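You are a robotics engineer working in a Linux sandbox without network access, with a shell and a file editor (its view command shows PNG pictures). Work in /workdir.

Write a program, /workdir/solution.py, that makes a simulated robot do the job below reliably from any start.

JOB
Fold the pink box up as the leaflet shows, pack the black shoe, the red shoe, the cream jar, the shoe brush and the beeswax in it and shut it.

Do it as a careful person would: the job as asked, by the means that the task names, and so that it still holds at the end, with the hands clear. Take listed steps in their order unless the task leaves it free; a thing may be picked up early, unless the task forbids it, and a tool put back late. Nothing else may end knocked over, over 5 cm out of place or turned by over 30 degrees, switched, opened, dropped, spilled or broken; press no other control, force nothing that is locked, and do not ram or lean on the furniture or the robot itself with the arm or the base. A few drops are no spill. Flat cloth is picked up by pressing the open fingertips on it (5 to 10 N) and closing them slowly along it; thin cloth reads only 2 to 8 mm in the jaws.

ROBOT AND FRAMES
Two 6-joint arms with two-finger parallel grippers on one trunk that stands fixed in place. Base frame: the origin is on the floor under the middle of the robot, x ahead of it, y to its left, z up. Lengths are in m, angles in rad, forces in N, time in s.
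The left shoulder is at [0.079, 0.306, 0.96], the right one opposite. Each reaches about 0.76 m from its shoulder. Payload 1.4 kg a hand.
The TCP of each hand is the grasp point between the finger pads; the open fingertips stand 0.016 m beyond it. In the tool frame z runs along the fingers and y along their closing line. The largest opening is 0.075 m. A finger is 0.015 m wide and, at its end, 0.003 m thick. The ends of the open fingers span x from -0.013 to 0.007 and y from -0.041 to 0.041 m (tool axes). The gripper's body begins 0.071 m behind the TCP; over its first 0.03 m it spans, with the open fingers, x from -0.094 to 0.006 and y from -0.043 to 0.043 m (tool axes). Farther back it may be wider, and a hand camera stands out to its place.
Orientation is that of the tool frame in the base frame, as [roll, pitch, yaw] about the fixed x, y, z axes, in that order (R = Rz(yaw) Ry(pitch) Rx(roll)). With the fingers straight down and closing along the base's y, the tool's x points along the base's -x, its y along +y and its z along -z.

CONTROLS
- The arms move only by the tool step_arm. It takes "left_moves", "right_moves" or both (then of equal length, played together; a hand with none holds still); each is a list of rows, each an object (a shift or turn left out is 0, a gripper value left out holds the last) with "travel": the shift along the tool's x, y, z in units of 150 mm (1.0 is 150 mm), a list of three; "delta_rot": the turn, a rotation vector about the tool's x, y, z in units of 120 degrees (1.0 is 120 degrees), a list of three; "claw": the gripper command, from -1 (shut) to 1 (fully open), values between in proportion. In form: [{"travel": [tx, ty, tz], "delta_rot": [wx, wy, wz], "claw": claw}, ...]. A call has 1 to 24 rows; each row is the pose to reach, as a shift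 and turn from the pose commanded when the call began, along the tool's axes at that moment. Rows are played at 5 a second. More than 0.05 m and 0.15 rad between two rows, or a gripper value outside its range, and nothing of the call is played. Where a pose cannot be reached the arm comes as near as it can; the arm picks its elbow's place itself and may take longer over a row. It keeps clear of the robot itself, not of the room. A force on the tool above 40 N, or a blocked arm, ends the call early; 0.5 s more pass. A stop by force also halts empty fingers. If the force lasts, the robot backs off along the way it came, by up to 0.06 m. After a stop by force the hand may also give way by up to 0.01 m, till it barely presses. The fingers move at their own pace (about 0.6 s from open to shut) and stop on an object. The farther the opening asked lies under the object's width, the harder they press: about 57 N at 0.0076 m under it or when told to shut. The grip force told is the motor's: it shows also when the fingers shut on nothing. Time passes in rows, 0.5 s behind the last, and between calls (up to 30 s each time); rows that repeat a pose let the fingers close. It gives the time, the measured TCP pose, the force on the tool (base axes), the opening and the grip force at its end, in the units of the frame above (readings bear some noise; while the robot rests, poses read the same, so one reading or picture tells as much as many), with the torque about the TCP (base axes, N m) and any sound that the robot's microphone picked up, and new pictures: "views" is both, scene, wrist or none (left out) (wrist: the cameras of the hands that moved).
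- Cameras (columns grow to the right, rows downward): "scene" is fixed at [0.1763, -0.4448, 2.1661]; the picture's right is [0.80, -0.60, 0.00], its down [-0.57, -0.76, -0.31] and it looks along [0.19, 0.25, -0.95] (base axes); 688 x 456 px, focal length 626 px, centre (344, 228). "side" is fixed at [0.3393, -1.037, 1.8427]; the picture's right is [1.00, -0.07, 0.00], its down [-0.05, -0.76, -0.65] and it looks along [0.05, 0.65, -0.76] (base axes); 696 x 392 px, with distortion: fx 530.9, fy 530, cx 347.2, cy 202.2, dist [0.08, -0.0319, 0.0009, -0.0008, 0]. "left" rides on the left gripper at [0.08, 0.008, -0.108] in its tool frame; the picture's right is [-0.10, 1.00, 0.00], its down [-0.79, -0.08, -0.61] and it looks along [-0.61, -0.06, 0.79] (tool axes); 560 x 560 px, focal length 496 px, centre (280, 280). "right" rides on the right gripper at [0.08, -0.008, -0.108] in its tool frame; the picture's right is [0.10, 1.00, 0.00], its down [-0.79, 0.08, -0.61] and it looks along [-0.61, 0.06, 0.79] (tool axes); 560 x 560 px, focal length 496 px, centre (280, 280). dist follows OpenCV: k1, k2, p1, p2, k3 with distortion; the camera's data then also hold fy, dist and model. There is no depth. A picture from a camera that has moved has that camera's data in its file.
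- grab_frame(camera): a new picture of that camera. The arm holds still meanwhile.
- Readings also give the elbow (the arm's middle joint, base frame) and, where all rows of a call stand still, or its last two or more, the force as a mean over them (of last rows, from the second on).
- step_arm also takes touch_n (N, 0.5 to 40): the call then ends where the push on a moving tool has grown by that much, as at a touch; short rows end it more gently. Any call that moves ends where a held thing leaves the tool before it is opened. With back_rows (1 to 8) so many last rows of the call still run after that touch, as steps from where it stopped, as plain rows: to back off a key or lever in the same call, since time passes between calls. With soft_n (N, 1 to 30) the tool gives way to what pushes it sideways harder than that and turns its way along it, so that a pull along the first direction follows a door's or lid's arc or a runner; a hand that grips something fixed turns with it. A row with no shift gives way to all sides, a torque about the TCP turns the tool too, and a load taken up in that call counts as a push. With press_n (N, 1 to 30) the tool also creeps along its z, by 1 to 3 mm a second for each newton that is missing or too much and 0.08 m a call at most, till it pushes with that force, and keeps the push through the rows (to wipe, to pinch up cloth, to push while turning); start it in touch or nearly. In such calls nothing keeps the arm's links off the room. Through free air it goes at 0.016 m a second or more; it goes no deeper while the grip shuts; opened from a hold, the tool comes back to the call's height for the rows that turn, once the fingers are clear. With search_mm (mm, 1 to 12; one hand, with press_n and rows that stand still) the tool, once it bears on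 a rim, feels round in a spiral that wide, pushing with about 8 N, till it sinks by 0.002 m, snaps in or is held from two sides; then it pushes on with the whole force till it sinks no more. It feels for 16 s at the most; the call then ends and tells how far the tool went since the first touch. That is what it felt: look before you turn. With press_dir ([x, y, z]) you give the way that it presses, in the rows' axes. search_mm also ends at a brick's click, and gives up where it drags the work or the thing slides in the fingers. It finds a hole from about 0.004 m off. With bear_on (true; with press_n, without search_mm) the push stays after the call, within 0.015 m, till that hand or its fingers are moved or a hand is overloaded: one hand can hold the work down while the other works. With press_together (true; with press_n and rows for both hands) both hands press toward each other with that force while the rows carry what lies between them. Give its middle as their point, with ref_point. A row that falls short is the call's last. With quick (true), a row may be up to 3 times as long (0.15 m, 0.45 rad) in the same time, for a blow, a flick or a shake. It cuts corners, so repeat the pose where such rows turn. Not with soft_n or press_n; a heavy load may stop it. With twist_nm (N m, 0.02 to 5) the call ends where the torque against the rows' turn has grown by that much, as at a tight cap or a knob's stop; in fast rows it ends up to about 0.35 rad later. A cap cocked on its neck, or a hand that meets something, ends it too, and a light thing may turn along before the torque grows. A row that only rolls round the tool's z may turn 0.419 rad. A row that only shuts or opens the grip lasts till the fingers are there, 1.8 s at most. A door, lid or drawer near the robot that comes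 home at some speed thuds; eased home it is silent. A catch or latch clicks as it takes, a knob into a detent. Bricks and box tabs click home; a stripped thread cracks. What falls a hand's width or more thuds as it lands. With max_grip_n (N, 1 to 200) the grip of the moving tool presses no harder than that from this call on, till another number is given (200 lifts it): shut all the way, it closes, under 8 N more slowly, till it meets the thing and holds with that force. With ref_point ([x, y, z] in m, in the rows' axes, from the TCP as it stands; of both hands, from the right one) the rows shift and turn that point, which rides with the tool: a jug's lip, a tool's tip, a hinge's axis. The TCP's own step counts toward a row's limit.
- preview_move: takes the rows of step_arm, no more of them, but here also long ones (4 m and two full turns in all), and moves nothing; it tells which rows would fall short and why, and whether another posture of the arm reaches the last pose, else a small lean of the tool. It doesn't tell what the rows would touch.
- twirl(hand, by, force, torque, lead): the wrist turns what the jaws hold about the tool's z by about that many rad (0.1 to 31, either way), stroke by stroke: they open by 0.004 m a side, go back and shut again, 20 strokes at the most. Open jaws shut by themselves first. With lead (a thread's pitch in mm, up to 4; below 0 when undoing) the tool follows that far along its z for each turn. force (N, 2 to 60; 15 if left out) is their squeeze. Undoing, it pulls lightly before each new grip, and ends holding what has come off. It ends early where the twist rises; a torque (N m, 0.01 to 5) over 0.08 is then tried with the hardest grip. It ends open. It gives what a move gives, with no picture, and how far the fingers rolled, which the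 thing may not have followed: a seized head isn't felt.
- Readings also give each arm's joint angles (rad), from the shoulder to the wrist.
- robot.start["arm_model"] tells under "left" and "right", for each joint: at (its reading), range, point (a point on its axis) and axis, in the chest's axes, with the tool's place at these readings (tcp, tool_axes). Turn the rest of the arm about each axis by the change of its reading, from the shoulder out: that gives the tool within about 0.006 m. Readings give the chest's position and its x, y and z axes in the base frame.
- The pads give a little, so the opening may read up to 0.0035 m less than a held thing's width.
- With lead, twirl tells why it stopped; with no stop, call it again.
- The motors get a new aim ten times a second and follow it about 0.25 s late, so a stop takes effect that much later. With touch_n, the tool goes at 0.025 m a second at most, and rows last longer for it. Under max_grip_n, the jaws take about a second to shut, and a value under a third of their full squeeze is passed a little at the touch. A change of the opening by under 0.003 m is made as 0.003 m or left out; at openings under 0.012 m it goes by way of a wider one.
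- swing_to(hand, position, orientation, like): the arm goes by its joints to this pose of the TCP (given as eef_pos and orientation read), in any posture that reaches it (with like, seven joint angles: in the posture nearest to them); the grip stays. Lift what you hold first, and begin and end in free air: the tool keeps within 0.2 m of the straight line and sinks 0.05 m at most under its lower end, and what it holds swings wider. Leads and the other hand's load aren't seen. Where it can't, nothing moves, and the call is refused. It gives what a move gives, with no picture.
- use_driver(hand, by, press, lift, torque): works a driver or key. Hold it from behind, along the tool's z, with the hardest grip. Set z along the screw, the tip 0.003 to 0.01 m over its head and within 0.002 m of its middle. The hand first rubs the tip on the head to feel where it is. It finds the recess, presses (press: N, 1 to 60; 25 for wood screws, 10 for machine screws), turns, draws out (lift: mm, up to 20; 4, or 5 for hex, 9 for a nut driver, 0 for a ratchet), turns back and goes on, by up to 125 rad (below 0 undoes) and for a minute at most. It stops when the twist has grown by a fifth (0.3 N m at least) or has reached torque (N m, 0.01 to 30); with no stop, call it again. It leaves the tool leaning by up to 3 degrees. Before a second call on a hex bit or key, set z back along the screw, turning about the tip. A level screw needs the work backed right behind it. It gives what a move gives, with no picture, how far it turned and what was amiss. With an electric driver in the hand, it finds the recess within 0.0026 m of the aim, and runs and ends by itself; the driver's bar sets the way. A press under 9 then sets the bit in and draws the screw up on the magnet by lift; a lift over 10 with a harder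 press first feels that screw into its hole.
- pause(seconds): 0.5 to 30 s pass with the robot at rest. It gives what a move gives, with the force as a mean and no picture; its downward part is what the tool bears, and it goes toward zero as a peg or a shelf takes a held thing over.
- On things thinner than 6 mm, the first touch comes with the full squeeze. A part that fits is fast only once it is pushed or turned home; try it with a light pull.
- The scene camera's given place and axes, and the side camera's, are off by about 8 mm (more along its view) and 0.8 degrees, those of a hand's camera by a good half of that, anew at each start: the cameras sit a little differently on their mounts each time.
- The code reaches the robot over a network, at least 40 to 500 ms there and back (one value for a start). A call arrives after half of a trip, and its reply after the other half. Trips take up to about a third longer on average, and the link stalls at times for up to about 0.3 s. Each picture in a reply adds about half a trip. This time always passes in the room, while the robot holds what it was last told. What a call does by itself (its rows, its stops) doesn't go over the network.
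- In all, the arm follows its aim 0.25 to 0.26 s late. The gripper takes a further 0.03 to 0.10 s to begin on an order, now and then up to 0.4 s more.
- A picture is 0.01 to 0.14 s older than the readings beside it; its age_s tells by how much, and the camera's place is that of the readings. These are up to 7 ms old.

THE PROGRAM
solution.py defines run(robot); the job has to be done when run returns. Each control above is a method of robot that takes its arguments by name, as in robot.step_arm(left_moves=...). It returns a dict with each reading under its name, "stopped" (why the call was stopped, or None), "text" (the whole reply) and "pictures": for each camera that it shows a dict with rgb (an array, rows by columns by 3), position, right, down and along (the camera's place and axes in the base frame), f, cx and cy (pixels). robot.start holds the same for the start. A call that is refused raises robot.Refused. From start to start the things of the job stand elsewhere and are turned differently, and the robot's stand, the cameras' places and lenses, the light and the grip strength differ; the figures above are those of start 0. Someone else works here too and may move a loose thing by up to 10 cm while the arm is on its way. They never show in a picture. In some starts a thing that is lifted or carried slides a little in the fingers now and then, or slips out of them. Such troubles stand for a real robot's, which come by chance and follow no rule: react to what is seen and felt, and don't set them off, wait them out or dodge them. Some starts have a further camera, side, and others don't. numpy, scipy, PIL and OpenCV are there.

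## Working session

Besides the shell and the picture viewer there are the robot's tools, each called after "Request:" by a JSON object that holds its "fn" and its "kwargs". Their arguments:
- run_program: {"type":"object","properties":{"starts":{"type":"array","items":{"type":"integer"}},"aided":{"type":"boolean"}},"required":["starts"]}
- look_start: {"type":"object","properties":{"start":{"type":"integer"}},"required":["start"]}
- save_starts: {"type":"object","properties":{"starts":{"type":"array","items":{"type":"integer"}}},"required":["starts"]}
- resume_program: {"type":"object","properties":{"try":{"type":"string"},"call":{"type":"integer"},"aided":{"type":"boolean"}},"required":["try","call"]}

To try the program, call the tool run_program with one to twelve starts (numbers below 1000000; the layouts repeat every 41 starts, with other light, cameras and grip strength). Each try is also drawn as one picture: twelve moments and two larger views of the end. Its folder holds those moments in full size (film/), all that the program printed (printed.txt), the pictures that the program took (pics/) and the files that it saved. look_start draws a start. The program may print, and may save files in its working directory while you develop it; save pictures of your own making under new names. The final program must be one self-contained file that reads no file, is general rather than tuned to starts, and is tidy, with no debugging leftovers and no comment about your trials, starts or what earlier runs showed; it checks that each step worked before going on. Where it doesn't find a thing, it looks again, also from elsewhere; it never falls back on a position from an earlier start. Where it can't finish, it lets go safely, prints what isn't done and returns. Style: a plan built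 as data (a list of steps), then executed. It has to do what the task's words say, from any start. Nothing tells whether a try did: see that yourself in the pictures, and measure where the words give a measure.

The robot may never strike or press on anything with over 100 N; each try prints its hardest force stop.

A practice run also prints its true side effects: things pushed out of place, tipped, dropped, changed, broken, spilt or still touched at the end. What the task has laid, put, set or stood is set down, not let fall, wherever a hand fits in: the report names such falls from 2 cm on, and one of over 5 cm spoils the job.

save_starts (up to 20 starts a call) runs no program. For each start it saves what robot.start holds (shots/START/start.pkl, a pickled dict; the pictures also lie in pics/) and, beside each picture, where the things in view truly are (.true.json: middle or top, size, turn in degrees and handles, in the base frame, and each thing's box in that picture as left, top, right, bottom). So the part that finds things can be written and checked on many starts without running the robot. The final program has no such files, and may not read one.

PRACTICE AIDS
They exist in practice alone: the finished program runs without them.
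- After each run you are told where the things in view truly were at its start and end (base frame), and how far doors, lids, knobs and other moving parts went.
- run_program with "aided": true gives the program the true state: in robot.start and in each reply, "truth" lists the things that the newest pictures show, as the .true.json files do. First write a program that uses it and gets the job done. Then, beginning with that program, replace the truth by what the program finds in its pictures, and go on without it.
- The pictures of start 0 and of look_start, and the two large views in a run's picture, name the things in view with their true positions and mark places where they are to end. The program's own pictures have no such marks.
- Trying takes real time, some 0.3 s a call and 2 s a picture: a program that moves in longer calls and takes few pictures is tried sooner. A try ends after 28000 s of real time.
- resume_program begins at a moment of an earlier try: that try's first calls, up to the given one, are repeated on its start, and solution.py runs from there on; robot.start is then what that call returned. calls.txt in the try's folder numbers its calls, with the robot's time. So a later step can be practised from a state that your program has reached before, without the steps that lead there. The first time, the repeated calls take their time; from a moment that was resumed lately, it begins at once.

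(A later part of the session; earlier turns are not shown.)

```bash
cd /workdir && head -14 v/dry_37.txt | cut -c1-260; ls -la v/dry_37.txt; cat src/f_plan.py
```

```text
== STAGE 0 calibrate the arms
near 157 left 305 box [ 335. -160.    8.] {'bla': [361, 240, 28], 'red': [190, 173, 96], 'cre': [437, -371, -124], 'sho': [439, -516, 7], 'bee': [238, -409, -137]}
== STAGE 1 fold up the sides
== station [ 300. -105.  -75.] 2.32
== leg [ 335. -160.    8.] [ 300. -105.  -75.] 18 of 18 [(array([-95., 130.]), 0), (array([142.,  88.]), 15)]
== DO left side score 20 at [ 300. -105.  -75.] SideStroke l{sense-1, along0, pitch20} Hold r{}
== DO right side score 18 at [ 300. -105.  -75.] SideStroke r{sense1, along0, pitch0} Hold l{}
== DO left side score 14 at [ 300. -105.  -75.] Clamp r{sense-1, along0, pitch0}
== DO right side score 14 at [ 300. -105.  -75.] Clamp r{sense1, along0, pitch0}
== STAGE 2 fold the four ears in
== DO left back ear score 22 at [ 300. -105.  -75.] Grip l{pitch105, sense1, ahead0} Hold r{}
== station [ 370.  -15. -180.] 2.39
== leg [ 300. -105.  -75.] [ 370.  -15. -180.] 30 of 30 right
== DO right front ear score 19 at [ 370.  -15. -180.] Grip l{pitch75, sense1, ahead50} Hold r{}
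-rw-r--r-- 1 agent agent 4042 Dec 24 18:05 v/dry_37.txt
# ---------------------------------------------------------------- arranging the two arms

FINGER_END = 6.3            # half the width of a fingertip
ENOUGH = 22.0               # more room than this is worth nothing
FRONT = family("front wall") + ["left front ear", "right front ear"]


class Way:
    """A way to use one hand on the box. It is laid out in the box's frame, and then given to an arm."""

    cost = 0.0

    def given(self, arm, box):
        way = copy.copy(self)
        way.arm, way.frame = arm, box @ self.frame
        return way

    def follow(self, before, after):
        """Go along with the box when it turns out to be a little elsewhere."""
        self.frame = after @ inverse(before) @ self.frame

    def prelude(self):
        """Poses to go through before a hold is taken."""
        return []

    def miss(self):
        """How far the fingertip is from where it was sent, in the base frame."""
        return self.arm.goal.point(self.arm.tool()) - self.arm.goal.point()


class Finger(Way):
    """One finger, steered in the cross-section of a crease: x outward and z up from the hinge line."""

    def __init__(self, frame, sense, pitch, along=0.0):
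        self.frame, self.sense, self.along, self.pitch = frame, sense, along, pitch
        self.cost = abs(pitch) / 8

    def at(self, x, z, lean, gap, force=(0, 0), inner=False):
        """The outer finger's tip, or the inner one's, at a point; lean tips the hand outward."""
        spot = np.array([-FINGER_END * np.sign(self.pitch), self.sense * (gap if inner else -gap) / 2, TIP])
        turn = ry(lean) @ rz(90 * self.sense) @ DOWN @ ry(self.pitch)
        return Pose(self.frame @ shift(x, self.along, z) @ turn @ shift(*-spot), gap,
                    self.frame[:3, :3] @ (force[0], 0, force[1]), spot)

    def place(self):
        return self.arm.goal.point(inverse(self.frame) @ self.arm.tool())[::2]

    def push(self):
        return (self.arm.push() @ self.frame[:3, :3])[::2]


class Hold(Way):
    """Both open fingertips pressing the blank to the table."""

    def __init__(self, spot, roll, lean, force, gap=OPEN):
        self.frame, self.turn = shift(*spot, CARD), rz(roll) @ DOWN @ ry(lean)
        self.spot = np.array([-FINGER_END * np.sign(lean), 0, TIP])
        self.force, self.gap, self.cost = force, gap, abs(lean) / 15

    def at(self, height, share=0.0):
        return Pose(self.frame @ shift(z=height) @ self.turn @ shift(*-self.spot), self.gap,
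                    self.frame[:3, :3] @ self.force * share, self.spot)

    def outline(self):
        return [self.at(65), self.at(32), self.at(0), self.at(0, 1)]


def holds(spots, rolls, force):
    return [Hold(spot, roll + flip, lean, force)
            for spot in spots for roll in rolls for flip in (0, 180) for lean in (-30, -15, 0, 15, 30)]


class Pinch(Way):
    """The jaws hold an upright wall from above."""

    THICKNESS = CARD

    def __init__(self, wall, roll, lean):
        self.frame, self.wall, self.lean, self.cost = np.eye(4), wall, lean, abs(lean) / 10
        self.turn = rz(roll) @ DOWN @ ry(lean) @ shift(z=-TIP)

    def at(self, height, share=0.0):
        return Pose(self.frame @ self.wall @ self.turn @ shift(z=-height), (self.THICKNESS + 18) * (1 - share))

    def outline(self):
        return [self.at(55), self.at(28), self.at(0), self.at(0, 1)]


class FrontPinch(Pinch):
    """A pinch on the doubled front wall. It squeezes the inner wall up a little, so that is first pressed down."""

    THICKNESS, TOP = 9.6, 45.0

    def prelude(self):
        rise = self.TOP - self.wall[2, 3] + FINGER_END * abs(sin(self.lean))
        on_top = shift(*1.5 * self.frame[:3, 1]) @ self.at(rise / cos(self.lean)).tool
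        opened, shut = (Pose(shift(z=8) @ on_top, gap) for gap in (self.at(0).gap, 0.0))
        return [opened, shut, shut, Pose(on_top), *[Pose(on_top, 0.0, (0, 0, -11))] * 3, shut, opened, opened]


def pinches(kind, walls):
    return [kind(wall, roll, lean) for wall in walls for roll in (0, 180) for lean in (-30, -15, 0, 15, 30)]


def front_pinches(*places, height=31):
    return pinches(FrontPinch, [shift(x, -67.4, height) for x in places])


def nearby(points, poses, distance):
    places = poses.tool[..., :3, 3].reshape(-1, 3)
    return points[((points > places.min(0) - distance) & (points < places.max(0) + distance)).all(1)]


def sweep(arm, poses, obstacles, tall=NOTHING, spare=-3):
    """Pose by pose, the room that an arm has, and the balls that it fills: truly, as read and as commanded."""
    world, hand = arm.cell.world, arm.hand
    expected, command, room = arm.plan(poses)
    frames = links(hand, np.stack([expected + world.offsets(hand), expected, command], -2))
    filled = balls(frames, poses.gap[..., None])
    filled[..., 0, :, :] = apply(world.stand(hand), filled[..., 0, :, :])
    tips = apply(poses.tool, np.multiply.outer(poses.gap, [(0, 0.5, 0), (0, -0.5, 0)]) + (0, 0, TIP))
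    rooms = [room, 100 - length(frames[6][..., 2, :3, 3] - frames[6][..., 1, :3, 3]),
             (distance_to(ROUND_BEAM, filled[..., ::2, :, :]) - np.maximum(RADII, 8)).min((-1, -2)),
             np.where((tips[..., 2] < TABLE + 3.5) | (poses.force[..., 2:] < -6), arm.cell.inside_table(tips), ENOUGH).min(-1),
             hand_clearance(poses.tool, poses.gap, nearby(obstacles, poses, 220)) + spare]
    tall = np.r_[tall, obstacles[obstacles[:, 2] > TABLE + 70]]
    if len(tall):
        distances = cKDTree(tall).query(filled[..., 0, BEHIND_HAND, :], distance_upper_bound=110)[0]
        rooms.append((distances - RADII[BEHIND_HAND]).min(-1))
    return np.minimum(np.min(rooms, 0), ENOUGH), filled


def between(these, those):
    """The least room between the balls of two arms: truly, and as the robot reckons when it moves either."""
    these, those = these[..., (0, 2, 1, 2), :, :] - (350, 0, 900), those[..., (0, 1, 2, 2), :, :] - (350, 0, 900)
    these, those = these.astype(np.float32), those.astype(np.float32)
    squares = (these ** 2).sum(-1)[..., None] + (those ** 2).sum(-1)[..., None, :] - 2 * these @ those.swapaxes(-1, -2)
    return (np.sqrt(abs(squares)) - np.maximum(RADII[:, None] + RADII, 10)).min((-1, -2, -3))


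class Ways:
    """Those of some ways for which the box itself leaves room. It is given as points, at once or for each pose."""

    def __init__(self, ways, points):
        poses = stack([stack(way.outline()) for way in ways])
        stages = points if isinstance(points, list) else [points] * poses.gap.shape[1]
        room = np.min([hand_clearance(poses.tool[:, i], poses.gap[:, i], stage) + 3 for i, stage in enumerate(stages)], 0)
        room, self.body = np.minimum(room, hand_bottom(poses.tool, poses.gap).min(1)), np.r_[stages[0], stages[-2]]
        self.ways, self.poses = np.array(ways)[room > 0], poses[room > 0]
        self.room, self.tall = np.minimum(room[room > 0] * 2, ENOUGH), self.body[self.body[:, 2] > 70][::3]

    def open_to(self, arm, box, obstacles, spare=-3):
        """The ways that an arm can go when the box is at a place, as (way, room, balls) and the best first."""
        poses = self.poses.moved(box)
        index = np.flatnonzero(slack(solve(arm.hand, poses.tool)).min(1) > -3)
        if not len(index) or distance_to(BEAM, apply(box, self.body[::2])).min(initial=ENOUGH) < 6:
            return []
        room, filled = sweep(arm, poses[index], obstacles, apply(box, self.tall), spare)
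        found = zip(self.ways[index], np.minimum(room.min(1), self.room[index]), filled)
        return sorted([option for option in found if option[1] > 0], key=lambda option: option[0].cost - option[1])


def pair_up(arm, box, work, help, least):
    """An arm's best working way, with the best way for the other one to help if that is wanted: (score, ways)."""
    cell, best, helpers = arm.cell, (least, []), None
    other = cell.arms[OTHER[arm.hand]]
    for way, room, filled in work.open_to(arm, box, cell.fixtures):
        if room - way.cost <= best[0]:
            break
        if help is None:
            return room - way.cost, [way.given(arm, box)]
        helpers = help.open_to(other, box, cell.fixtures) if helpers is None else helpers
        hopes = np.array([min(room, its_room) - way.cost - helper.cost for helper, its_room, _ in helpers])
        for first in range(0, len(helpers), 12):
            group = [i for i in np.argsort(-hopes, kind="stable")[first:first + 12] if hopes[i] > best[0]]
            if not group:
                break
            theirs = np.array([helpers[i][2] for i in group])
            spare = np.minimum(between(filled, theirs[:, -1:]).min(1), between(filled[:1], theirs[:, :-1]).min(1))
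            scores = np.minimum(hopes[group], spare - way.cost - [helpers[i][0].cost for i in group])
            if scores.max() > best[0]:
                best = scores.max(), [way.given(arm, box), helpers[group[scores.argmax()]][0].given(other, box)]
    return best


def arrange(cell, phases, box, least):
    """The best score above the least, and the ways, for one hand to work through phases given as (work, help)."""
    best = least, []
    for arm in cell.arms.values():
        score, ways = ENOUGH, []
        for work, help in phases:
            its_score, its_ways = pair_up(arm, box, work, help, best[0])
            score, ways = min(score, its_score), ways + its_ways
            if not its_ways:
                break
        else:
            best = score, ways
    return best
```

```bash
cd /workdir && cat src/e_start.py src/c_arm.py
```

```text
# ---------------------------------------------------------------- getting about, looking round and calibrating

EYE = np.array([80.0, 0, -108.0])               # a hand camera's place in the tool
GAZE = unit([-0.39, 0, 0.92])                   # the middle of the part of its picture that the fingers leave free


def upright(hand, point, lean=0.0, tilt=0.0, roll=0.0):
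    """The tool's turn over a point: leaning out from the arm's foot, tilted sideways and rolled."""
    return rz(bearing(point[0] - 60, point[1] - 300 * SIDE[hand])) @ ry(-lean) @ rx(tilt) @ rz(roll) @ DOWN


def aimed(turn, target, distance):
    """The tool pose with the given turn whose camera looks at the target."""
    return shift(*(np.asarray(target) - apply(turn, EYE + GAZE * distance))) @ turn


def steepness(eye, target):
    return bearing(length((eye - target)[..., :2]), (eye - target)[..., 2])


def raised(arm, tool, height):
    """A pose so much higher; where the arm needs that, drawn in or out or leaning out. It may still be out of reach."""
    centre = shift(*tool[:3, 3]) @ rz(bearing(*(tool - FOOT[arm.hand])[:2, 3]))
    draws, leans = grid((0, 12, 25, 45, 70, -25, -50), (0, 6, 12, 20, 30)).T
    tools = centre @ shift(-draws, 0, height) @ ry(-leans) @ inverse(centre) @ tool
    margins = arm.plan(Pose(tools))[2]
    return tools[np.where(margins > 1.5, abs(draws) + 2 * leans, 1000 - margins).argmin()] if height > 0 else tool


def travel(arm, pose):
    """Go to a pose, high enough for the hand and its load to pass over all that stands on the table."""
    obstacles, best, ends = arm.cell.obstacles(), (-np.inf, None), np.array([arm.goal.tool, pose.tool])
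    for level in TABLE + np.array([0, 100, 140, 180, 220, 260, 300]):
        lifted = np.array([raised(arm, end, level - end[2, 3]) for end in ends])
        if level > TABLE and (arm.plan(Pose(lifted))[2] < np.minimum(arm.plan(Pose(ends))[2], 1)).any():
            continue
        q = solve(arm.hand, np.array([ends[0], *lifted, ends[1]]))
        way = forward(arm.hand, np.concatenate([np.linspace(q[i], q[i + 1], count)[1:] for i, count in enumerate((4, 24, 4))]))
        room = hand_clearance(way, np.full(len(way), OPEN), obstacles)
        if arm.load is not None:
            room = np.minimum(room, cKDTree(obstacles).query(apply(way, arm.load))[0].min(1))
        room = room[np.min(length(way[:, None, :3, 3] - ends[:, :3, 3]), 1) > 15].min(initial=ENOUGH)
        best = max(best, (room, lifted, way), key=lambda option: option[0])
        if room >= ENOUGH:
            break
    if arm.load is not None:
        return arm.move(*map(Pose, best[2]), step=30, turn=7, holding=True)
    up, over = best[1]
    if up[2, 3] > ends[0, 2, 3]:
        arm.move(Pose(up), step=40)
    arm.swing(Pose(over, pose.gap))
    if over[2, 3] > ends[1, 2, 3]:
        arm.move(pose, step=35)


def park(cell, *hands, back=0):
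    """Take hands out of the way and out of the scene camera's view."""
    for hand in hands or HANDS:
        arm, place = cell.arms[hand], (200 - 140 * back, (560 + 40 * back) * SIDE[hand], 990)
        if length(arm.goal.tool[:3, 3] - place) > 30 or arm.goal.gap < OPEN - 3:
            travel(arm, Pose(shift(*place) @ upright(hand, place), OPEN))


def back_off(arm):
    """Set down what the hand holds, let go, and draw the fingers out of whatever they are in."""
    if arm.goal.force.any() or length(arm.push()) > 2:
        arm.move(Pose(arm.tool()), step=15)
    arm.astray = 0.0
    if arm.load is not None and arm.gap() > 8:
        drop = apply(arm.goal.tool, arm.load)[:, 2].min() - TABLE
        for _ in range(int(drop / 8) + 1):
            arm.move(Pose(shift(z=-8) @ arm.goal.tool, 0.0))
            if arm.push()[2] < -3:
                break
    arm.load, gap = None, min(arm.gap() + 14, OPEN)
    if arm.goal.tool[2, 3] < TABLE + 200:
        arm.move(*[Pose(arm.goal.tool, gap)] * 3, max_grip_n=200)
        with contextlib.suppress(Stuck):
            arm.move(Pose(arm.goal.tool @ shift(z=-30)), step=10)
        while arm.goal.tool[2, 3] < TABLE + 200:
            arm.move(Pose(raised(arm, arm.goal.tool, 40)), step=15)


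def withdraw(cell):
    """Free both hands and park them, as far as that can be done."""
    steps = [functools.partial(back_off, arm) for arm in cell.arms.values()]
    for step in steps + [functools.partial(park, cell, hand) for hand in HANDS * 2]:
        with contextlib.suppress(Stuck, cell.robot.Refused):
            step()


def find_box(world, view):
    """Bring the box's place up to date from a picture of the whole table, also if it has been moved."""
    best = 0.0, None
    for reach, turn, grain in ((0, 0, 0), (40, 16, 6), (140, 56, 10), (260, 180, 16)):
        state = world.state
        for _ in range(2 if reach and world.loose_creases() else 1):
            if reach:
                state = world.search_box(view, 16, 6, world.search_box(view, reach, turn, state, grain), grain=4)
            trial = copy.deepcopy(world)
            trial.set_box(world.box(state), *((20, 8) if reach else (4, 1.5)))
            trial.search_angles(view)
            state = trial.state
        best = max(best, (trial.see_box(view), trial), key=lambda fit: fit[0])
        if best[0] > (0.8 if reach < 40 else 0.6):
            world.state, world.covariance = best[1].state, best[1].covariance
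            return
    raise Stuck("the box cannot be made out")


def peek(arm, target, like=None, distance=260):
    """A picture of a spot, taken as steeply as can be and from a pose that is like another one."""
    choices = grid((-10, 5, 20, 35), [0], range(-120, 121, 20))
    poses = stack([Pose(aimed(upright(arm.hand, target, *choice), target, distance), OPEN) for choice in choices])
    room = sweep(arm, poses, arm.cell.obstacles(), spare=-10)[0] * (steepness(apply(poses.tool, EYE), target) > 42)
    expect(room.max() > 5, f"the {arm.hand} hand cannot get a view")
    costs = length(solve(arm.hand, poses.tool) - solve(arm.hand, arm.goal.tool if like is None else like)) + choices[:, 0] / 25
    travel(arm, poses[np.where(room > 5, costs, np.inf).argmin()])
    return arm.cell.look(arm.hand)


def find_thing(cell, view, name):
    """Look for a thing where it was, and then all over the table."""
    tiles = grid(np.arange(cell.near_edge + 90, 800, 180), np.arange(cell.left_edge - 90, -720, -180))
    last = [([cell.things[name][:2, 3]], 20)] if name in cell.things else []
    for centres, reach in last + [(tiles, 94)]:
        score, pose = see_thing(view, cell.world, name, centres, reach)
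        if score > SURE[name] and cell.inside_table(pose[:2, 3]) > -5:
            cell.things[name] = pose
            return True
    return False


def look_round(cell, names):
    """Search the table with the hands' cameras, for things that the camera over it does not show."""
    spots = grid(cell.near_edge + np.array([90, 290]), np.arange(cell.left_edge - 90, -640, -200))
    for spot in sorted(spots, key=lambda spot: spot[1]):
        arm = cell.arms[HANDS[int(spot[1] < 0)]]
        if all(name in cell.things for name in names):
            break
        with contextlib.suppress(Stuck, cell.robot.Refused):
            park(cell, OTHER[arm.hand])
            view = peek(arm, (*spot, TABLE), distance=370)
            for name in names:
                if name not in cell.things:
                    find_thing(cell, view, name)
    park(cell)


def survey(cell, surroundings=False):
    """With the hands parked, see where the box and the loose things are, and if wanted all else."""
    world = cell.world
    park(cell)
    view = cell.look("scene")
    find_box(world, view)
    if surroundings:
        cell.near_edge, cell.left_edge = see_table(view, world)
    missing = [name for name in THINGS if name not in cell.packed and not find_thing(cell, view, name)]
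    if surroundings:
        leaflet, match = see_leaflet(view, world)
        expect(match > 0.6, "the leaflet cannot be made out")
        cell.fixtures = apply(leaflet, LEAFLET)
        cell.fixtures = np.r_[cell.fixtures, see_bystanders(view, world, cell.obstacles())]
    unknown = [name for name in missing if name not in cell.things]
    if unknown:
        park(cell, back=1)
        view = cell.look("scene")
        unknown = [name for name in unknown if not find_thing(cell, view, name)]
    if unknown and all(arm.calibrated for arm in cell.arms.values()):
        look_round(cell, unknown)
    take_stock(cell)
    print("  survey", world.state[:3], believed(world), "|", truebox(), hinges(), "missing", missing, thing_errors(cell))  #D


def calibration_views(cell, hand, count):
    """Poses as unlike each other as can be from which the hand's camera sees the blank's rim."""
    arm, box, random = cell.arms[hand], cell.world.box(), np.random.default_rng(len(cell.setbacks))
    corners = apply(box, [(x, y, 0) for x in (-135, 135) for y in (-125, 110, 230)])
    poses = stack([Pose(aimed(upright(hand, target, *random.uniform((-10, -35, -100), (35, 35, 100))), target,
                              random.uniform(250, 330)), OPEN) for target in random.choice(corners, 1500)])
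    x, y, z = poses.point().T
    poses = poses[(x > 250) & (x < 500) & (y * SIDE[hand] > -130) & (np.minimum(z, apply(poses.tool, EYE)[:, 2]) > TABLE + 100)]
    poses = poses[sweep(arm, poses, cell.fixtures, spare=-30)[0] > 15]
    joints = arm.plan(poses)[0] * (2, 2, 2, 1.5, 1.5, 0.7)
    chosen = [np.linalg.norm(joints - joints.mean(0), axis=1).argmin()]
    while len(chosen) < count:
        chosen.append(np.linalg.norm(joints[:, None] - joints[chosen], axis=2).min(1).argmax())
    return [poses[i] for i in chosen]


def calibrate(cell, hand, wanted=7):
    """Learn where an arm's fingers truly are from pictures of them and of the flat blank, which must lie still."""
    arm, world = cell.arms[hand], cell.world
    before, fingers, matched = copy.deepcopy(world), False, 0
    for pose in calibration_views(cell, hand, 2 * wanted):
        try:
            travel(arm, pose)
        except cell.robot.Refused:
            continue
        view = cell.look(hand)
        fingers = fingers or world.see_fingers(view)
        if matched < 2:
            matched += world.see_box(view, world.search_box(view, 48, 8), (30, 20)) > 0.6
        else:
            matched += world.see_box(view) > 0.6
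        if fingers and matched >= wanted:
            break
    park(cell, hand)
    after, view = copy.deepcopy(before), cell.look("scene")
    find_box(after, view)
    if not fingers or matched < wanted or (apart(after.box(), before.box()) > (3, 1)).any():
        cell.world = after
        raise Stuck(f"the {hand} arm's calibration did not come out")
    world.see_box(view)
    arm.calibrated = True


# ---------------------------------------------------------------- arms

class Pose:
    """Where the tool is to be: its true pose, the jaws' opening and the force it exerts at a point of the tool."""

    def __init__(self, tool, gap=None, force=(0, 0, 0), at=(0, 0, TIP)):
        self.tool, self.gap = tool, gap
        self.force, self.at = np.array(force, float), np.array(at, float)

    def toward(self, other, share):
        gap = None if other.gap is None else self.gap + (other.gap - self.gap) * share
        at = other.at if other.force.any() else self.at
        return Pose(blend(self.tool, other.tool, share), gap, self.force + (other.force - self.force) * share, at)

    def moved(self, frame):
        return Pose(frame @ self.tool, self.gap, self.force @ frame[:3, :3].T, self.at)

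    def point(self, tool=None):
        return apply(self.tool if tool is None else tool, self.at[..., None, :])[..., 0, :]

    def __getitem__(self, index):
        return Pose(self.tool[index], self.gap[index], self.force[index], self.at[index])


def stack(poses):
    """Many poses as one that holds arrays."""
    return Pose(*(np.array([getattr(pose, name) for pose in poses], float) for name in ("tool", "gap", "force", "at")))


class Arm:
    """One arm, steered in true poses: its calibration, give under load and friction are made up for."""

    def __init__(self, cell, hand):
        self.cell, self.hand, self.calibrated, self.load, self.sent = cell, hand, False, None, []
        self.goal = Pose(np.eye(4), self.gap())
        self.resume()

    def reading(self, name):
        return self.cell.readings[f"{self.hand}_{name}"]

    def read_pose(self):
        return pose_of(Rotation.from_euler("xyz", self.reading("orientation")).as_matrix(),
                       np.array(self.reading("eef_pos")) * 1000)

    def joints(self):
        return solve(self.hand, self.read_pose())

    def gap(self):
        return self.reading("finger_gap") * 1000

    def force(self):
        return np.array(self.reading("ft_force"))

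    def bent_joints(self):
        """The joint angles with the links' bend under their weight and under the force asked for."""
        q = self.joints()
        frames = links(self.hand, q)
        return q + sag(frames) - LOAD_FLEX * torques(frames, self.goal.point(frames[6]), self.goal.force)

    def tool(self):
        world = self.cell.world
        return world.stand(self.hand) @ forward(self.hand, self.bent_joints() + world.offsets(self.hand))

    def push(self):
        """The force that the tool exerts, from how far its joints give way."""
        q = self.joints()
        frames = links(self.hand, q)
        give = (torques(frames, self.goal.point(frames[6]), np.eye(3)) / STIFFNESS).T
        return np.linalg.lstsq(give, self.command - self.trail - self.trim - q, rcond=None)[0]

    def plan(self, pose):
        """The readings to expect at a pose, the command that gives them, and the margin to the arm's limits."""
        q = solve(self.hand, inverse(self.cell.world.stand(self.hand)) @ pose.tool)
        frames = links(self.hand, q)
        load = torques(frames, pose.point(frames[6]), pose.force)
        expected = q - self.cell.world.offsets(self.hand) - sag(frames) + LOAD_FLEX * load
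        command = expected + load / STIFFNESS
        return expected, command, np.minimum(slack(q), slack(command))

    def swing(self, pose):
        """Go by the joints to a pose in free air."""
        _, command, margin = self.plan(pose)
        expect(margin > 0, f"the {self.hand} arm cannot reach its place")
        target, sign = forward(self.hand, command), -SIDE[self.hand]
        like = [sign * command[0], command[1], 0.0, command[2] + np.pi / 2, command[3],
                np.pi / 2 - sign * command[4], sign * command[5]]
        self.cell.call("swing_to", hand=self.hand, position=(target[:3, 3] / 1000).tolist(),
                       orientation=Rotation.from_matrix(target[:3, :3]).as_euler("xyz").tolist(),
                       like=[float(angle) for angle in like])
        self.start_from(pose.tool, command)
        if pose.gap is not None and abs(pose.gap - self.goal.gap) > 0.5:
            self.move(pose)

    def row_count(self, before, after, step, turn):
        """How many rows the way between two poses takes."""
        _, commands, margins = self.plan(stack([before, after]))
        expect(margins[1] > min(margins[0], 0) - 1, f"the {self.hand} arm cannot reach its place")
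        way = inverse(forward(self.hand, commands[0])) @ forward(self.hand, commands[1])
        return int(max(length(way[:3, 3]) / step, length(turn_of(way)) / turn)) + 1

    def encode(self, rows):
        """The rows of one call of step_arm; each joint is led by as much as its friction holds it back."""
        origin, moves, self.sent = inverse(forward(self.hand, self.command)), [], []
        for pose, aim in zip(rows, self.plan(stack(rows))[1]):
            self.trail = np.clip(self.trail + 2 * (aim - self.aim), -FRICTION, FRICTION)
            self.goal, self.aim = pose, aim
            self.command = np.clip(aim + self.trail + self.trim, LOW + 0.003, HIGH - 0.003)
            self.sent.append((self.goal, self.aim, self.trail, self.command))
            way = origin @ forward(self.hand, self.command)
            moves.append({"travel": (way[:3, 3] / 150).tolist(), "delta_rot": (turn_of(way) / 120).tolist(),
                          "claw": float(np.clip(2 * pose.gap / OPEN - 1, -1, 1))})
        return moves

    def fell_short(self, row, by):
        """Go on from the row with which a call ended, at a little less than was asked."""
        self.goal, self.aim, self.trail, self.command = self.sent[row - 1]
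        self.astray += by

    def move(self, *poses, **options):
        self.cell.move({self: poses}, **options)

    def settle(self, within=0.8):
        """Trim the command in free air till the fingertips stand where they should."""
        for _ in range(4):
            miss = inverse(self.goal.tool) @ self.tool()
            if np.linalg.norm(apply(miss, (0, 0, TIP)) - (0, 0, TIP)) < within and np.linalg.norm(turn_of(miss)) < 0.5:
                return
            error = self.plan(self.goal)[0] - self.joints()
            self.trail = np.clip(self.trail + 4 * error, -FRICTION, FRICTION)
            self.trim = np.clip(self.trim + 0.7 * error, -0.012, 0.012)
            self.move(self.goal)

    def squeeze(self):
        """Shut the jaws anew till they lie flat on the card: they stop short on a flap that gives way. Tells if they hold it."""
        for _ in range(3):
            if self.gap() > 2.6:
                self.move(*[Pose(self.goal.tool, 13.0, self.goal.force, self.goal.at)] * 2, *[self.goal] * 4)
                print("  squeezed", self.gap())  #D
        return 1 < self.gap() < 6

    def start_from(self, tool, command):
        self.goal, self.command, self.aim = Pose(tool, self.goal.gap), command, command
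        self.trail, self.trim, self.astray = np.zeros(6), np.zeros(6), 0.0

    def resume(self):
        """Take the arm's measured place as its command, after a call that was stopped."""
        self.goal = Pose(self.goal.tool, self.goal.gap)
        self.start_from(self.tool(), self.joints())


class Cell:
    """The robot, its latest readings and what is known of its surroundings."""

    def __init__(self, robot):
        self.robot, self.readings = robot, robot.start
        self.world = World()
        self.near_edge, self.left_edge = 0.0, 1000.0
        self.fixtures, self.things, self.packed, self.put_aside = NOTHING, {}, {}, set()
        self.creased, self.clicks, self.station, self.setbacks = set(), 0, self.world.box(), []
        self.arms = {hand: Arm(self, hand) for hand in HANDS}

    def inside_table(self, points):
        return np.minimum(points[..., 0] - self.near_edge, self.left_edge - points[..., 1])

    def contents(self):
        """Points on the packed things, in the box's frame."""
        return np.concatenate([NOTHING] + [apply(pose, thing_points(name)) for name, pose in self.packed.items()])

    def loose_points(self, without=None):
        return np.concatenate([NOTHING] + [apply(pose, thing_points(name)) for name, pose in self.things.items() if name != without])

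    def obstacles(self, without=None):
        """Points on all that stands on the table."""
        box = apply(self.world.box(), np.r_[surface(self.world.angles()), self.contents()])
        return np.r_[self.fixtures, box, self.loose_points(without)]

    def call(self, name, **arguments):
        reply = getattr(self.robot, name)(**arguments)
        if "left_eef_pos" in reply:
            self.readings = reply
        self.clicks += sum(line.count("click") for line in reply["text"].splitlines() if line.startswith("heard"))
        return reply

    def move(self, ways, step=25.0, turn=6.0, holding=False, **options):
        """Move one arm, or both in step, through poses. A slip from the jaws is a fault only while holding."""
        rows = {arm: [arm.goal] for arm in ways}
        for poses in zip(*ways.values()):
            ends = {arm: Pose(pose.tool, rows[arm][-1].gap if pose.gap is None else pose.gap, pose.force, pose.at)
                    for arm, pose in zip(ways, poses)}
            count = max(arm.row_count(rows[arm][-1], end, step, turn) for arm, end in ends.items())
            for arm, end in ends.items():
                rows[arm] += [rows[arm][-1].toward(end, (i + 1) / count) for i in range(count)]
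        first, count = 1, len(next(iter(rows.values())))
        while first < count:
            kept = {arm: [arm.goal] * count for arm in self.arms.values()}
            reply = self.call("step_arm", **{f"{arm.hand}_moves": arm.encode(way[first:first + 24]) for arm, way in rows.items()}, **options)
            if reply["stopped"]:
                for arm in kept:
                    arm.resume()
                row = re.search(r"stopped in row (\d+)", reply["text"])
                expect(row and "left the tool" in reply["stopped"] and not holding, f"a move was stopped ({reply['stopped']})")
                return self.move({arm: way[first + int(row[1]) - 1:] for arm, way in {**kept, **rows}.items()}, step, turn, **options)
            short = re.search(r"out of reach\D*(\d+).*short by ([\d.]+) m and ([\d.]+) rad", reply["text"])
            for arm in rows if short else ():
                arm.fell_short(int(short[1]), 1000 * float(short[2]) + 200 * float(short[3]))
            expect(not short or max(arm.astray for arm in rows) < 14, "an arm cannot follow its way")
            first += int(short[1]) if short else 24

    def look(self, camera):
        """A picture, taken when the arm that carries the camera has come to rest."""
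        arm, corners = self.arms.get(camera), np.diag([150, 150, 1])
        for _ in range(6 if arm else 0):
            before = apply(arm.read_pose(), corners)
            self.call("pause", seconds=0.5)
            if length(apply(arm.read_pose(), corners) - before).max() < 1.5:
                break
        return View(camera, self.call("grab_frame", camera=camera)["pictures"][camera], arm)
```

```bash
cd /workdir && cat t_hope.py ck.py; grep -n "near\|red shoe\|STAGE 7" runs/107_start160/log.txt | cut -c1-200 | head -30; ls runs/107_start160/ck_*; cat v/alldry.txt | cut -c1-120
```

```text
import sys; sys.argv=['x']
__name__='m'
exec(open('dryrun.py').read())
for n in range(41):
    R.n=n; R.start=pickle.load(open(f'/workdir/shots/{n}/start.pkl','rb')); cell=Cell(R()); truth_world(cell,n)
    for name in THINGS:
        t=Transfers(cell,name,cell.obstacles(name))
        raw=t.hope-t.allowance
        if raw<6: _print(n,name,place_of(cell.things[name]),'raw %.0f'%raw,'room %.0f'%max([r for a,b,_ in t.options for r,p in b.values()],default=-1),flush=True)
from vdev import *
class R:
    class Refused(Exception): pass
    start=pickle.load(open('/workdir/shots/0/start.pkl','rb'))
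def load(run,start,call):
    d=pickle.load(open(f'runs/{run:03d}_start{start}/ck_{call:04d}.pkl','rb')); cell=Cell(R); cell.world.__dict__.update(d['world']); cell.__dict__.update(d['extra'])
    for h,a in d['arms'].items():
        g=Pose(None); g.__dict__.update(a['goal']); cell.arms[h].__dict__.update(a,goal=g)
    return cell
def open_steps(cell):
    for title,adv,steps in PLAN[1:]:
        o=[s for s in steps if not s.done(cell)]
        if o: return o
41:Setback: there is no place to put the red shoe aside
47:Setback: there is no place to put the red shoe aside
53:Setback: there is no place to put the red shoe aside
285:Setback: there is no place to put the red shoe aside
291:Setback: there is no place to put the red shoe aside
297:Setback: there is no place to put the red shoe aside
304:Setback: there is no place to put the red shoe aside
311:Setback: there is no place to put the red shoe aside
318:Setback: there is no place to put the red shoe aside
runs/107_start160/ck_0058.pkl
runs/107_start160/ck_0086.pkl
runs/107_start160/ck_0087.pkl
runs/107_start160/ck_0088.pkl
runs/107_start160/ck_0271.pkl
runs/107_start160/ck_0289.pkl
runs/107_start160/ck_0331.pkl
runs/107_start160/ck_0348.pkl
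runs/107_start160/ck_0393.pkl
runs/107_start160/ck_0408.pkl
runs/107_start160/ck_0442.pkl
runs/107_start160/ck_0463.pkl
runs/107_start160/ck_0483.pkl
runs/107_start160/ck_0527.pkl
runs/107_start160/ck_0542.pkl
runs/107_start160/ck_0557.pkl
runs/107_start160/ck_0558.pkl
runs/107_start160/ck_0559.pkl
runs/107_start160/ck_0560.pkl
runs/107_start160/ck_0561.pkl
runs/107_start160/ck_0562.pkl
0 The box is folded, packed and shut. | calls 457 cpu 23 legs 9 aside 5 setbacks 0 long 0 scores 20 17 14 14 18 16 19 19
1 The box is folded, packed and shut. | calls 432 cpu 23 legs 7 aside 1 setbacks 0 long 0 scores 20 18 14 14 22 18 20 16
2 The box is folded, packed and shut. | calls 454 cpu 26 legs 8 aside 2 setbacks 0 long 0 scores 17 20 14 14 19 15 22 19
```

```bash
cd /workdir && cat > t_drag.py <<'E'
from ck import *
cell=load(107,160,58); cell.creased=set()
print(cell.near_edge, cell.left_edge, {n:place_of(p) for n,p in cell.things.items()}, cell.world.state[:3])
name='red shoe'
t=Transfers(cell,name,cell.obstacles(name)); print('raw',t.hope-t.allowance,t.hemmed_in)
d=ways_out(cell,name); print(d, [ (x.arm.hand, x.cost) for x in d])
x, y, _ = place_of(cell.things[name])
frame = box_at(x, y, bearing(380 - x, -y / 3))
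drags = Ways([Drag((6, 0), roll, lean, (2, 0, -3), 0.0) for roll in range(0, 360, 30) for lean in range(-45, 46, 15)], NOTHING)
print(len(drags.ways))
for arm in cell.arms.values():
    poses=drags.poses.moved(frame)
    sl=slack(solve(arm.hand,poses.tool)).min(1)
    print(arm.hand,(sl>-3).sum(), sl.max())
    o=drags.open_to(arm,frame,cell.obstacles(name)); print([(round(r,1),w.cost) for w,r,_ in o][:8])
E
python3 t_drag.py; cat src/a_geom.py | sed -n 95,257p
```

```text
173.0 357.0 {'black shoe': array([358., 241.,  28.]), 'red shoe': array([186., 175.,  96.]), 'cream jar': array([ 430., -370.,   -2.]), 'shoe brush': array([ 432., -516.,    6.]), 'beeswax': array([ 231., -408.,   41.])} [ 329.5 -158.1    7.3]
raw -inf True
[<vdev.Drag object at 0x7f4505c2aed0>] [('left', 2.0)]
72
left 43 61.68928640245471
[(np.float64(9.2), 2.0), (np.float64(9.2), 2.0), (np.float64(7.6), 1.0), (np.float64(7.0), 1.0), (np.float64(5.9), 1.0), (np.float64(3.9), 1.0), (np.float64(1.0), 0.0), (np.float64(0.6), 0.0)]
right 32 108.68315028175897
[(np.float64(4.7), 2.0)]

def nudge(six):
    """The pose of a shift (mm) and a rotation vector (degrees)."""
    return pose_of(cv2.Rodrigues(np.radians(six[3:6]))[0], six[:3])


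def inverse(pose):
    result = pose.copy()
    result[..., :3, :3] = pose[..., :3, :3].swapaxes(-1, -2)
    result[..., :3, 3:] = -result[..., :3, :3] @ pose[..., :3, 3:]
    return result


def apply(pose, points):
    offset = pose[..., :3, 3]
    return np.asarray(points, float) @ pose[..., :3, :3].swapaxes(-1, -2) + (offset if np.ndim(points) == 1 else offset[..., None, :])


def turn_of(pose):
    return Rotation.from_matrix(pose[:3, :3]).as_rotvec(degrees=True)


def blend(a, b, share):
    step = inverse(a) @ b
    return a @ nudge(np.r_[step[:3, 3], turn_of(step)] * share)


def box_at(x, y, yaw):
    return shift(x, y, TABLE) @ rz(yaw)


def place_of(pose):
    return np.array([*pose[:2, 3], bearing(*pose[:2, 0])])


def apart(this, that, period=360):
    """How far two things on the table are from each other, in mm and in degrees."""
    step = place_of(this) - place_of(that)
    return np.array([length(step[:2]), abs(wrap(step[2], period))])


def grid(*axes):
    return np.array(list(itertools.product(*axes)), float)


# ---------------------------------------------------------------- kinematics

DOWN = ry(180)                      # fingers straight down, closing along y
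TIP = 16.0                          # the fingertips' place along the tool's z
OPEN = 75.0
UPPER_ARM, FOREARM, FOREARM_DROP, WRIST = 264.0, 245.0, 60.0, 74.0
LOWER_ARM, ELBOW_ZERO = np.hypot(FOREARM, FOREARM_DROP), 90 - bearing(FOREARM, FOREARM_DROP)
FOOT = {hand: shift(60, 300 * SIDE[hand], 960) for hand in HANDS}
LINK_STEPS = (shift(), shift(20), shift(z=UPPER_ARM), shift(FOREARM, 0, FOREARM_DROP), shift(WRIST), shift())
FLANGE = ry(90) @ shift(44.0, 0, 166.4)
AXES = (2, 1, 1, 1, 2, 0)
LOW = np.array([-2.58, -1.536, -1.536, -1.536, -1.536, -2.059])
HIGH = np.array([2.58, 2.059, 1.483, 1.536, 1.536, 2.059])
STIFFNESS = np.array([80e3, 80e3, 80e3, 10e3, 10e3, 10e3])      # N mm / rad
FLEX = np.array([0.5, 0.5, 1.0, 15.0, 15.0, 15.0]) * 1e-6       # rad / N mm, unseen by the motors
LOAD_FLEX = 0.4 * FLEX
FRICTION = np.array([0.004, 0.0045, 0.004, 0.005, 0.005, 0.005])  # rad by which a joint trails
LINK_WEIGHTS = ((1, (0, 0, 132), 12.8), (2, (122, 0, 30), 9.8), (3, (0, 0, 0), 4.4),
                (4, (0, 0, 0), 3.9), (6, (-30, 0, -100), 7.4))


def links(hand, q):
    """The frames of the six joints and of the tool."""
    frames, frame = [], FOOT[hand]
    for step, axis, angle in zip(LINK_STEPS, AXES, np.moveaxis(np.degrees(q), -1, 0)):
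        frame = frame @ step @ (rx, ry, rz)[axis](angle)
        frames.append(frame)
    return frames + [frame @ FLANGE]


def forward(hand, q):
    return links(hand, q)[6]


def solve(hand, pose):
    """The joint angles for a tool pose."""
    wrist = inverse(FOOT[hand]) @ pose @ inverse(FLANGE)
    x, y, z = np.moveaxis(wrist[..., :3, 3], -1, 0)
    swivel = bearing(x, y)
    axes = rz(-swivel) @ wrist
    pitch, yaw = bearing(axes[..., 0, 0], -axes[..., 2, 0]), np.degrees(np.arcsin(np.clip(axes[..., 1, 0], -1, 1)))
    rest = rz(-yaw) @ ry(-pitch) @ axes
    out, up = np.hypot(x, y) - 20 - WRIST * cos(pitch), z + WRIST * sin(pitch)
    bend = np.degrees(np.arccos(np.clip((out ** 2 + up ** 2 - UPPER_ARM ** 2 - LOWER_ARM ** 2) / (2 * UPPER_ARM * LOWER_ARM), -1, 1)))
    shoulder, elbow = bearing(up, out) - bearing(UPPER_ARM + LOWER_ARM * cos(bend), LOWER_ARM * sin(bend)), bend - ELBOW_ZERO
    return np.radians(np.stack([swivel, shoulder, elbow, wrap(pitch - shoulder - elbow), yaw,
                                bearing(rest[..., 1, 1], rest[..., 2, 1])], -1))


def slack(q):
    """How far joint angles lie inside the arm's limits, in mm or in hundredths of a radian; below 0 is out of reach."""
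    bend = np.maximum(np.degrees(q[..., 2]) + ELBOW_ZERO, 0)
    span = np.hypot(UPPER_ARM + LOWER_ARM * cos(bend), LOWER_ARM * sin(bend))
    return np.minimum(100 * np.minimum(q - LOW, HIGH - q).min(-1), UPPER_ARM + LOWER_ARM - 4 - span)


def torques(frames, point, force):
    """The joint torques with which the arm exerts a force at a point."""
    origins = np.stack([frame[..., :3, 3] for frame in frames[:6]], -2)
    axes = np.stack([frame[..., :3, axis] for frame, axis in zip(frames, AXES)], -2)
    return (np.cross(point[..., None, :] - origins, np.asarray(force)[..., None, :]) * axes).sum(-1)


def sag(frames):
    """How far the links bend beyond the motors under their own weight."""
    return FLEX * sum(torques(frames, apply(frames[link], centre), (0, 0, -weight)) * (np.arange(6) <= link)
                      for link, centre, weight in LINK_WEIGHTS)


# The arm as balls (centre and radius), link by link. The jaws' balls are counted from the pad.
JAW_BALLS = np.array([(7, 1, 9, 0), (-15, 19, -19, 0), (-65, 32, -50, 0), (16, 9, -53, 2)])
LINK_BALLS = {6: np.array([(-93, 50, -69, 1), (-93, -50, -69, 1), (-59, 50, -92, 0), (-59, -50, -92, 0), (-12, 48, -81, 0),
                           (-12, -48, -81, 0), (-103, 0, -84, 2), (-28, 0, -133, 26), (-40, 0, -165, 28), (-54, 0, -153, 30),
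                           (10, 0, -118, 0), (47, 0, -128, 2), (87, 0, -125, 9)]),
              4: np.array([(-4, 0, -16, 33)]),
              3: np.array([(10, 0, 0, 52), (78, 0, 60, 37), (57, 0, 59, 36), (-5, 29, 7, 26), (-5, -29, 7, 26), (72, 0, 38, 34)]),
              2: np.array([(212, 0, 52, 43), (175, 0, 53, 36), (143, 0, 75, 41), (100, 0, 59, 33), (25, 0, 68, 80), (-4, 0, 2, 62)])}
RADII = np.concatenate([JAW_BALLS, JAW_BALLS, *LINK_BALLS.values()])[:, 3].astype(np.float32)
BEHIND_HAND = slice(2 * len(JAW_BALLS) + len(LINK_BALLS[6]), None)
BEAM = np.array([(-100, -430, 806), (162, 430, 870)])           # it carries the arms
COLUMN = 78.0                                                   # the radius of what the beam stands on
ROUND_BEAM = BEAM + [(0, 0, -24), (4, 0, 0)]                    # what the arms keep out of


def balls(frames, gap):
    jaw = JAW_BALLS[:, :3] + np.multiply.outer(gap, [(0, 0.5, 0)])
    return np.concatenate([apply(frames[6], jaw), apply(frames[6], jaw * (1, -1, 1))]
                          + [apply(frames[link], group[:, :3]) for link, group in LINK_BALLS.items()], -2).astype(np.float32)


def distance_to(block, points):
    return length(np.maximum(np.maximum(block[0] - points, points - block[1]), 0))


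# The hand more finely: a finger's far edge and thickness along the tool's z, and the blocks behind the fingers.
FINGER_Z, FINGER_EDGE, FINGER_BACK = (-40, -31, -12, TIP), (-94, -45, -27, -6.3), (24, 15.4, 7.5, 2.7)
BLOCKS = np.array([((-94, -45, -90), (7, 45, -62)), ((-76, -32, -200), (-12, 32, -85)), ((0, -20, -138), (98, 20, -104))])


def hand_clearance(tool, gap, points):
    """How far the hand is from the nearest of the points."""
    if not len(points):
        return np.full(np.shape(gap), np.inf)
    x, y, z = np.moveaxis(apply(inverse(tool), points).astype(np.float32), -1, 0)
    aside = abs(y) - np.asarray(gap)[..., None] / 2
    parts = [(0.75 * (np.interp(z, FINGER_Z, FINGER_EDGE) - x), x - 6.6, -aside, aside - np.interp(z, FINGER_Z, FINGER_BACK), z - TIP, -70 - z)]
    parts += [(low[0] - x, x - high[0], abs(y) - high[1], low[2] - z, z - high[2]) for low, high in BLOCKS.astype(np.float32)]
    return np.min([functools.reduce(np.maximum, sides).min(-1) for sides in parts], 0)


def hand_bottom(tool, gap):
    """The height of the hand's lowest point, its fingers aside."""
    up = tool[..., 2, :3]
    knuckles = np.minimum(-94 * up[..., 0], 6.6 * up[..., 0]) - abs(up[..., 1]) * (gap / 2 + 24) - 40 * up[..., 2]
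    blocks = (BLOCKS * up[..., None, None, :]).min(-2).sum(-1).min(-1)
    return tool[..., 2, 3] + np.minimum(knuckles, blocks)
```

View /workdir/shots/37/pics/000_scene.png

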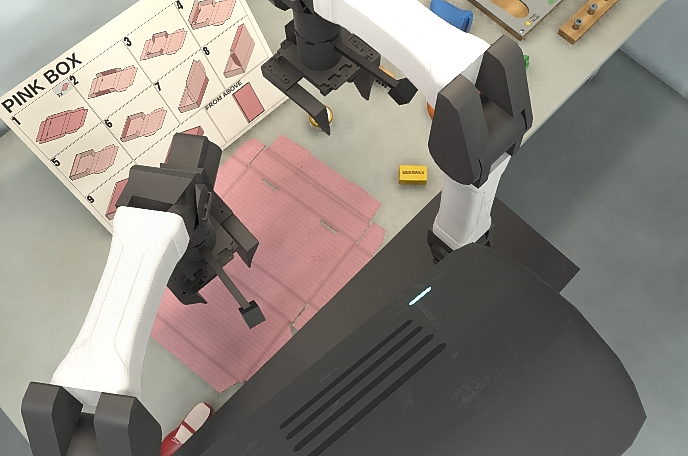

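```bash
cd /workdir && cat > t_drag2.py <<'E'
import sys; sys.argv=['x']
__name__='m'
exec(open('dryrun.py').read())
n=37
R.n=n; R.start=pickle.load(open(f'/workdir/shots/{n}/start.pkl','rb')); cell=Cell(R()); truth_world(cell,n)
name='red shoe'
cell.world.state[:3]=410,-15,22.5
for x in (180,186,190,194,198,202,210,220,235):
  for yaw in (96,60,10):
    cell.things[name]=box_at(x,173,yaw)
    t=Transfers(cell,name,cell.obstacles(name))
    d=ways_out(cell,name)
    _print(x,yaw,'raw %.0f'%(t.hope-t.allowance),t.hemmed_in,[(e.arm.hand,e.cost) for e in d],'room %.0f'%max([r for a,b,_ in t.options for r,p in b.values()],default=-1), len(ways_aside(cell,name,Space(cell,[]))))
E
python3 t_drag2.py
```

```text
180 96 raw -inf True [('right', 2.0)] room -1 0
180 60 raw -12 True [('right', 2.0)] room 5 2
180 10 raw 9 False [('right', 2.0)] room 18 2
186 96 raw -25 True [('right', 2.0)] room 2 2
186 60 raw -6 False [('right', 2.0)] room 9 2
186 10 raw 14 False [('right', 2.0)] room 22 2
190 96 raw -21 True [('right', 2.0)] room 6 2
190 60 raw -2 False [('right', 2.0)] room 13 2
190 10 raw 14 False [('right', 2.0)] room 22 2
194 96 raw -13 True [('left', 2.0)] room 10 2
194 60 raw 2 False [('left', 2.0)] room 17 2
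194 10 raw 14 False [('left', 2.0)] room 22 2
198 96 raw -10 False [('left', 2.0)] room 14 2
198 60 raw 5 False [('left', 2.0)] room 18 2
198 10 raw 9 False [('left', 2.0)] room 10 2
202 96 raw -6 False [('left', 1.0)] room 18 2
202 60 raw 7 False [('left', 1.0)] room 20 2
202 10 raw 10 False [('left', 1.0)] room 12 2
210 96 raw 2 False [('left', 1.0)] room 21 2
210 60 raw 10 False [('left', 1.0)] room 21 2
210 10 raw 11 False [('left', 1.0)] room 15 2
220 96 raw 9 False [('left', 1.0)] room 22 2
220 60 raw 13 False [('left', 1.0)] room 22 2
220 10 raw 11 False [('left', 1.0)] room 13 2
235 96 raw 13 False [('left', 0.0)] room 22 2
235 60 raw 14 False [('left', 0.0)] room 14 2
235 10 raw 10 False [('left', 0.0)] room 12 2
```

```bash
cd /workdir && cat > t_drag3.py <<'E'
import sys; sys.argv=['x']
__name__='m'
exec(open('dryrun.py').read())
n=37
R.n=n; R.start=pickle.load(open(f'/workdir/shots/{n}/start.pkl','rb'))
_p=Pack.planner
def pl(s,cell):
    if s.name=='red shoe':
        t=Transfers(cell,s.name,cell.obstacles(s.name))
        _print('planner',place_of(cell.things[s.name]),'raw %.0f'%(t.hope-t.allowance),t.hemmed_in,ways_out(cell,s.name),cell.put_aside, t.easy)
    return _p(s,cell)
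Pack.planner=pl
_d=draw_out
def draw_out(*a):
    _print('DRAW'); _d(*a)
PATIENCE=1
run(R())
E
python3 t_drag3.py
```

```text
planner [190. 173.  96.] raw -inf True [] set() False
planner [190. 173.  96.] raw -inf True [] {'cream jar'} False
planner [190. 173.  96.] raw -inf True [] {'shoe brush', 'cream jar'} False
planner [190. 173.  96.] raw -inf True [] {'beeswax', 'shoe brush', 'cream jar'} False
planner [190. 173.  96.] raw -inf True [] {'beeswax', 'shoe brush', 'cream jar', 'black shoe'} False
planner [190. 173.  96.] raw -inf True [] {'beeswax', 'shoe brush', 'cream jar', 'black shoe'} False
planner [190. 173.  96.] raw -inf True [] {'beeswax', 'shoe brush', 'cream jar', 'black shoe'} False
```

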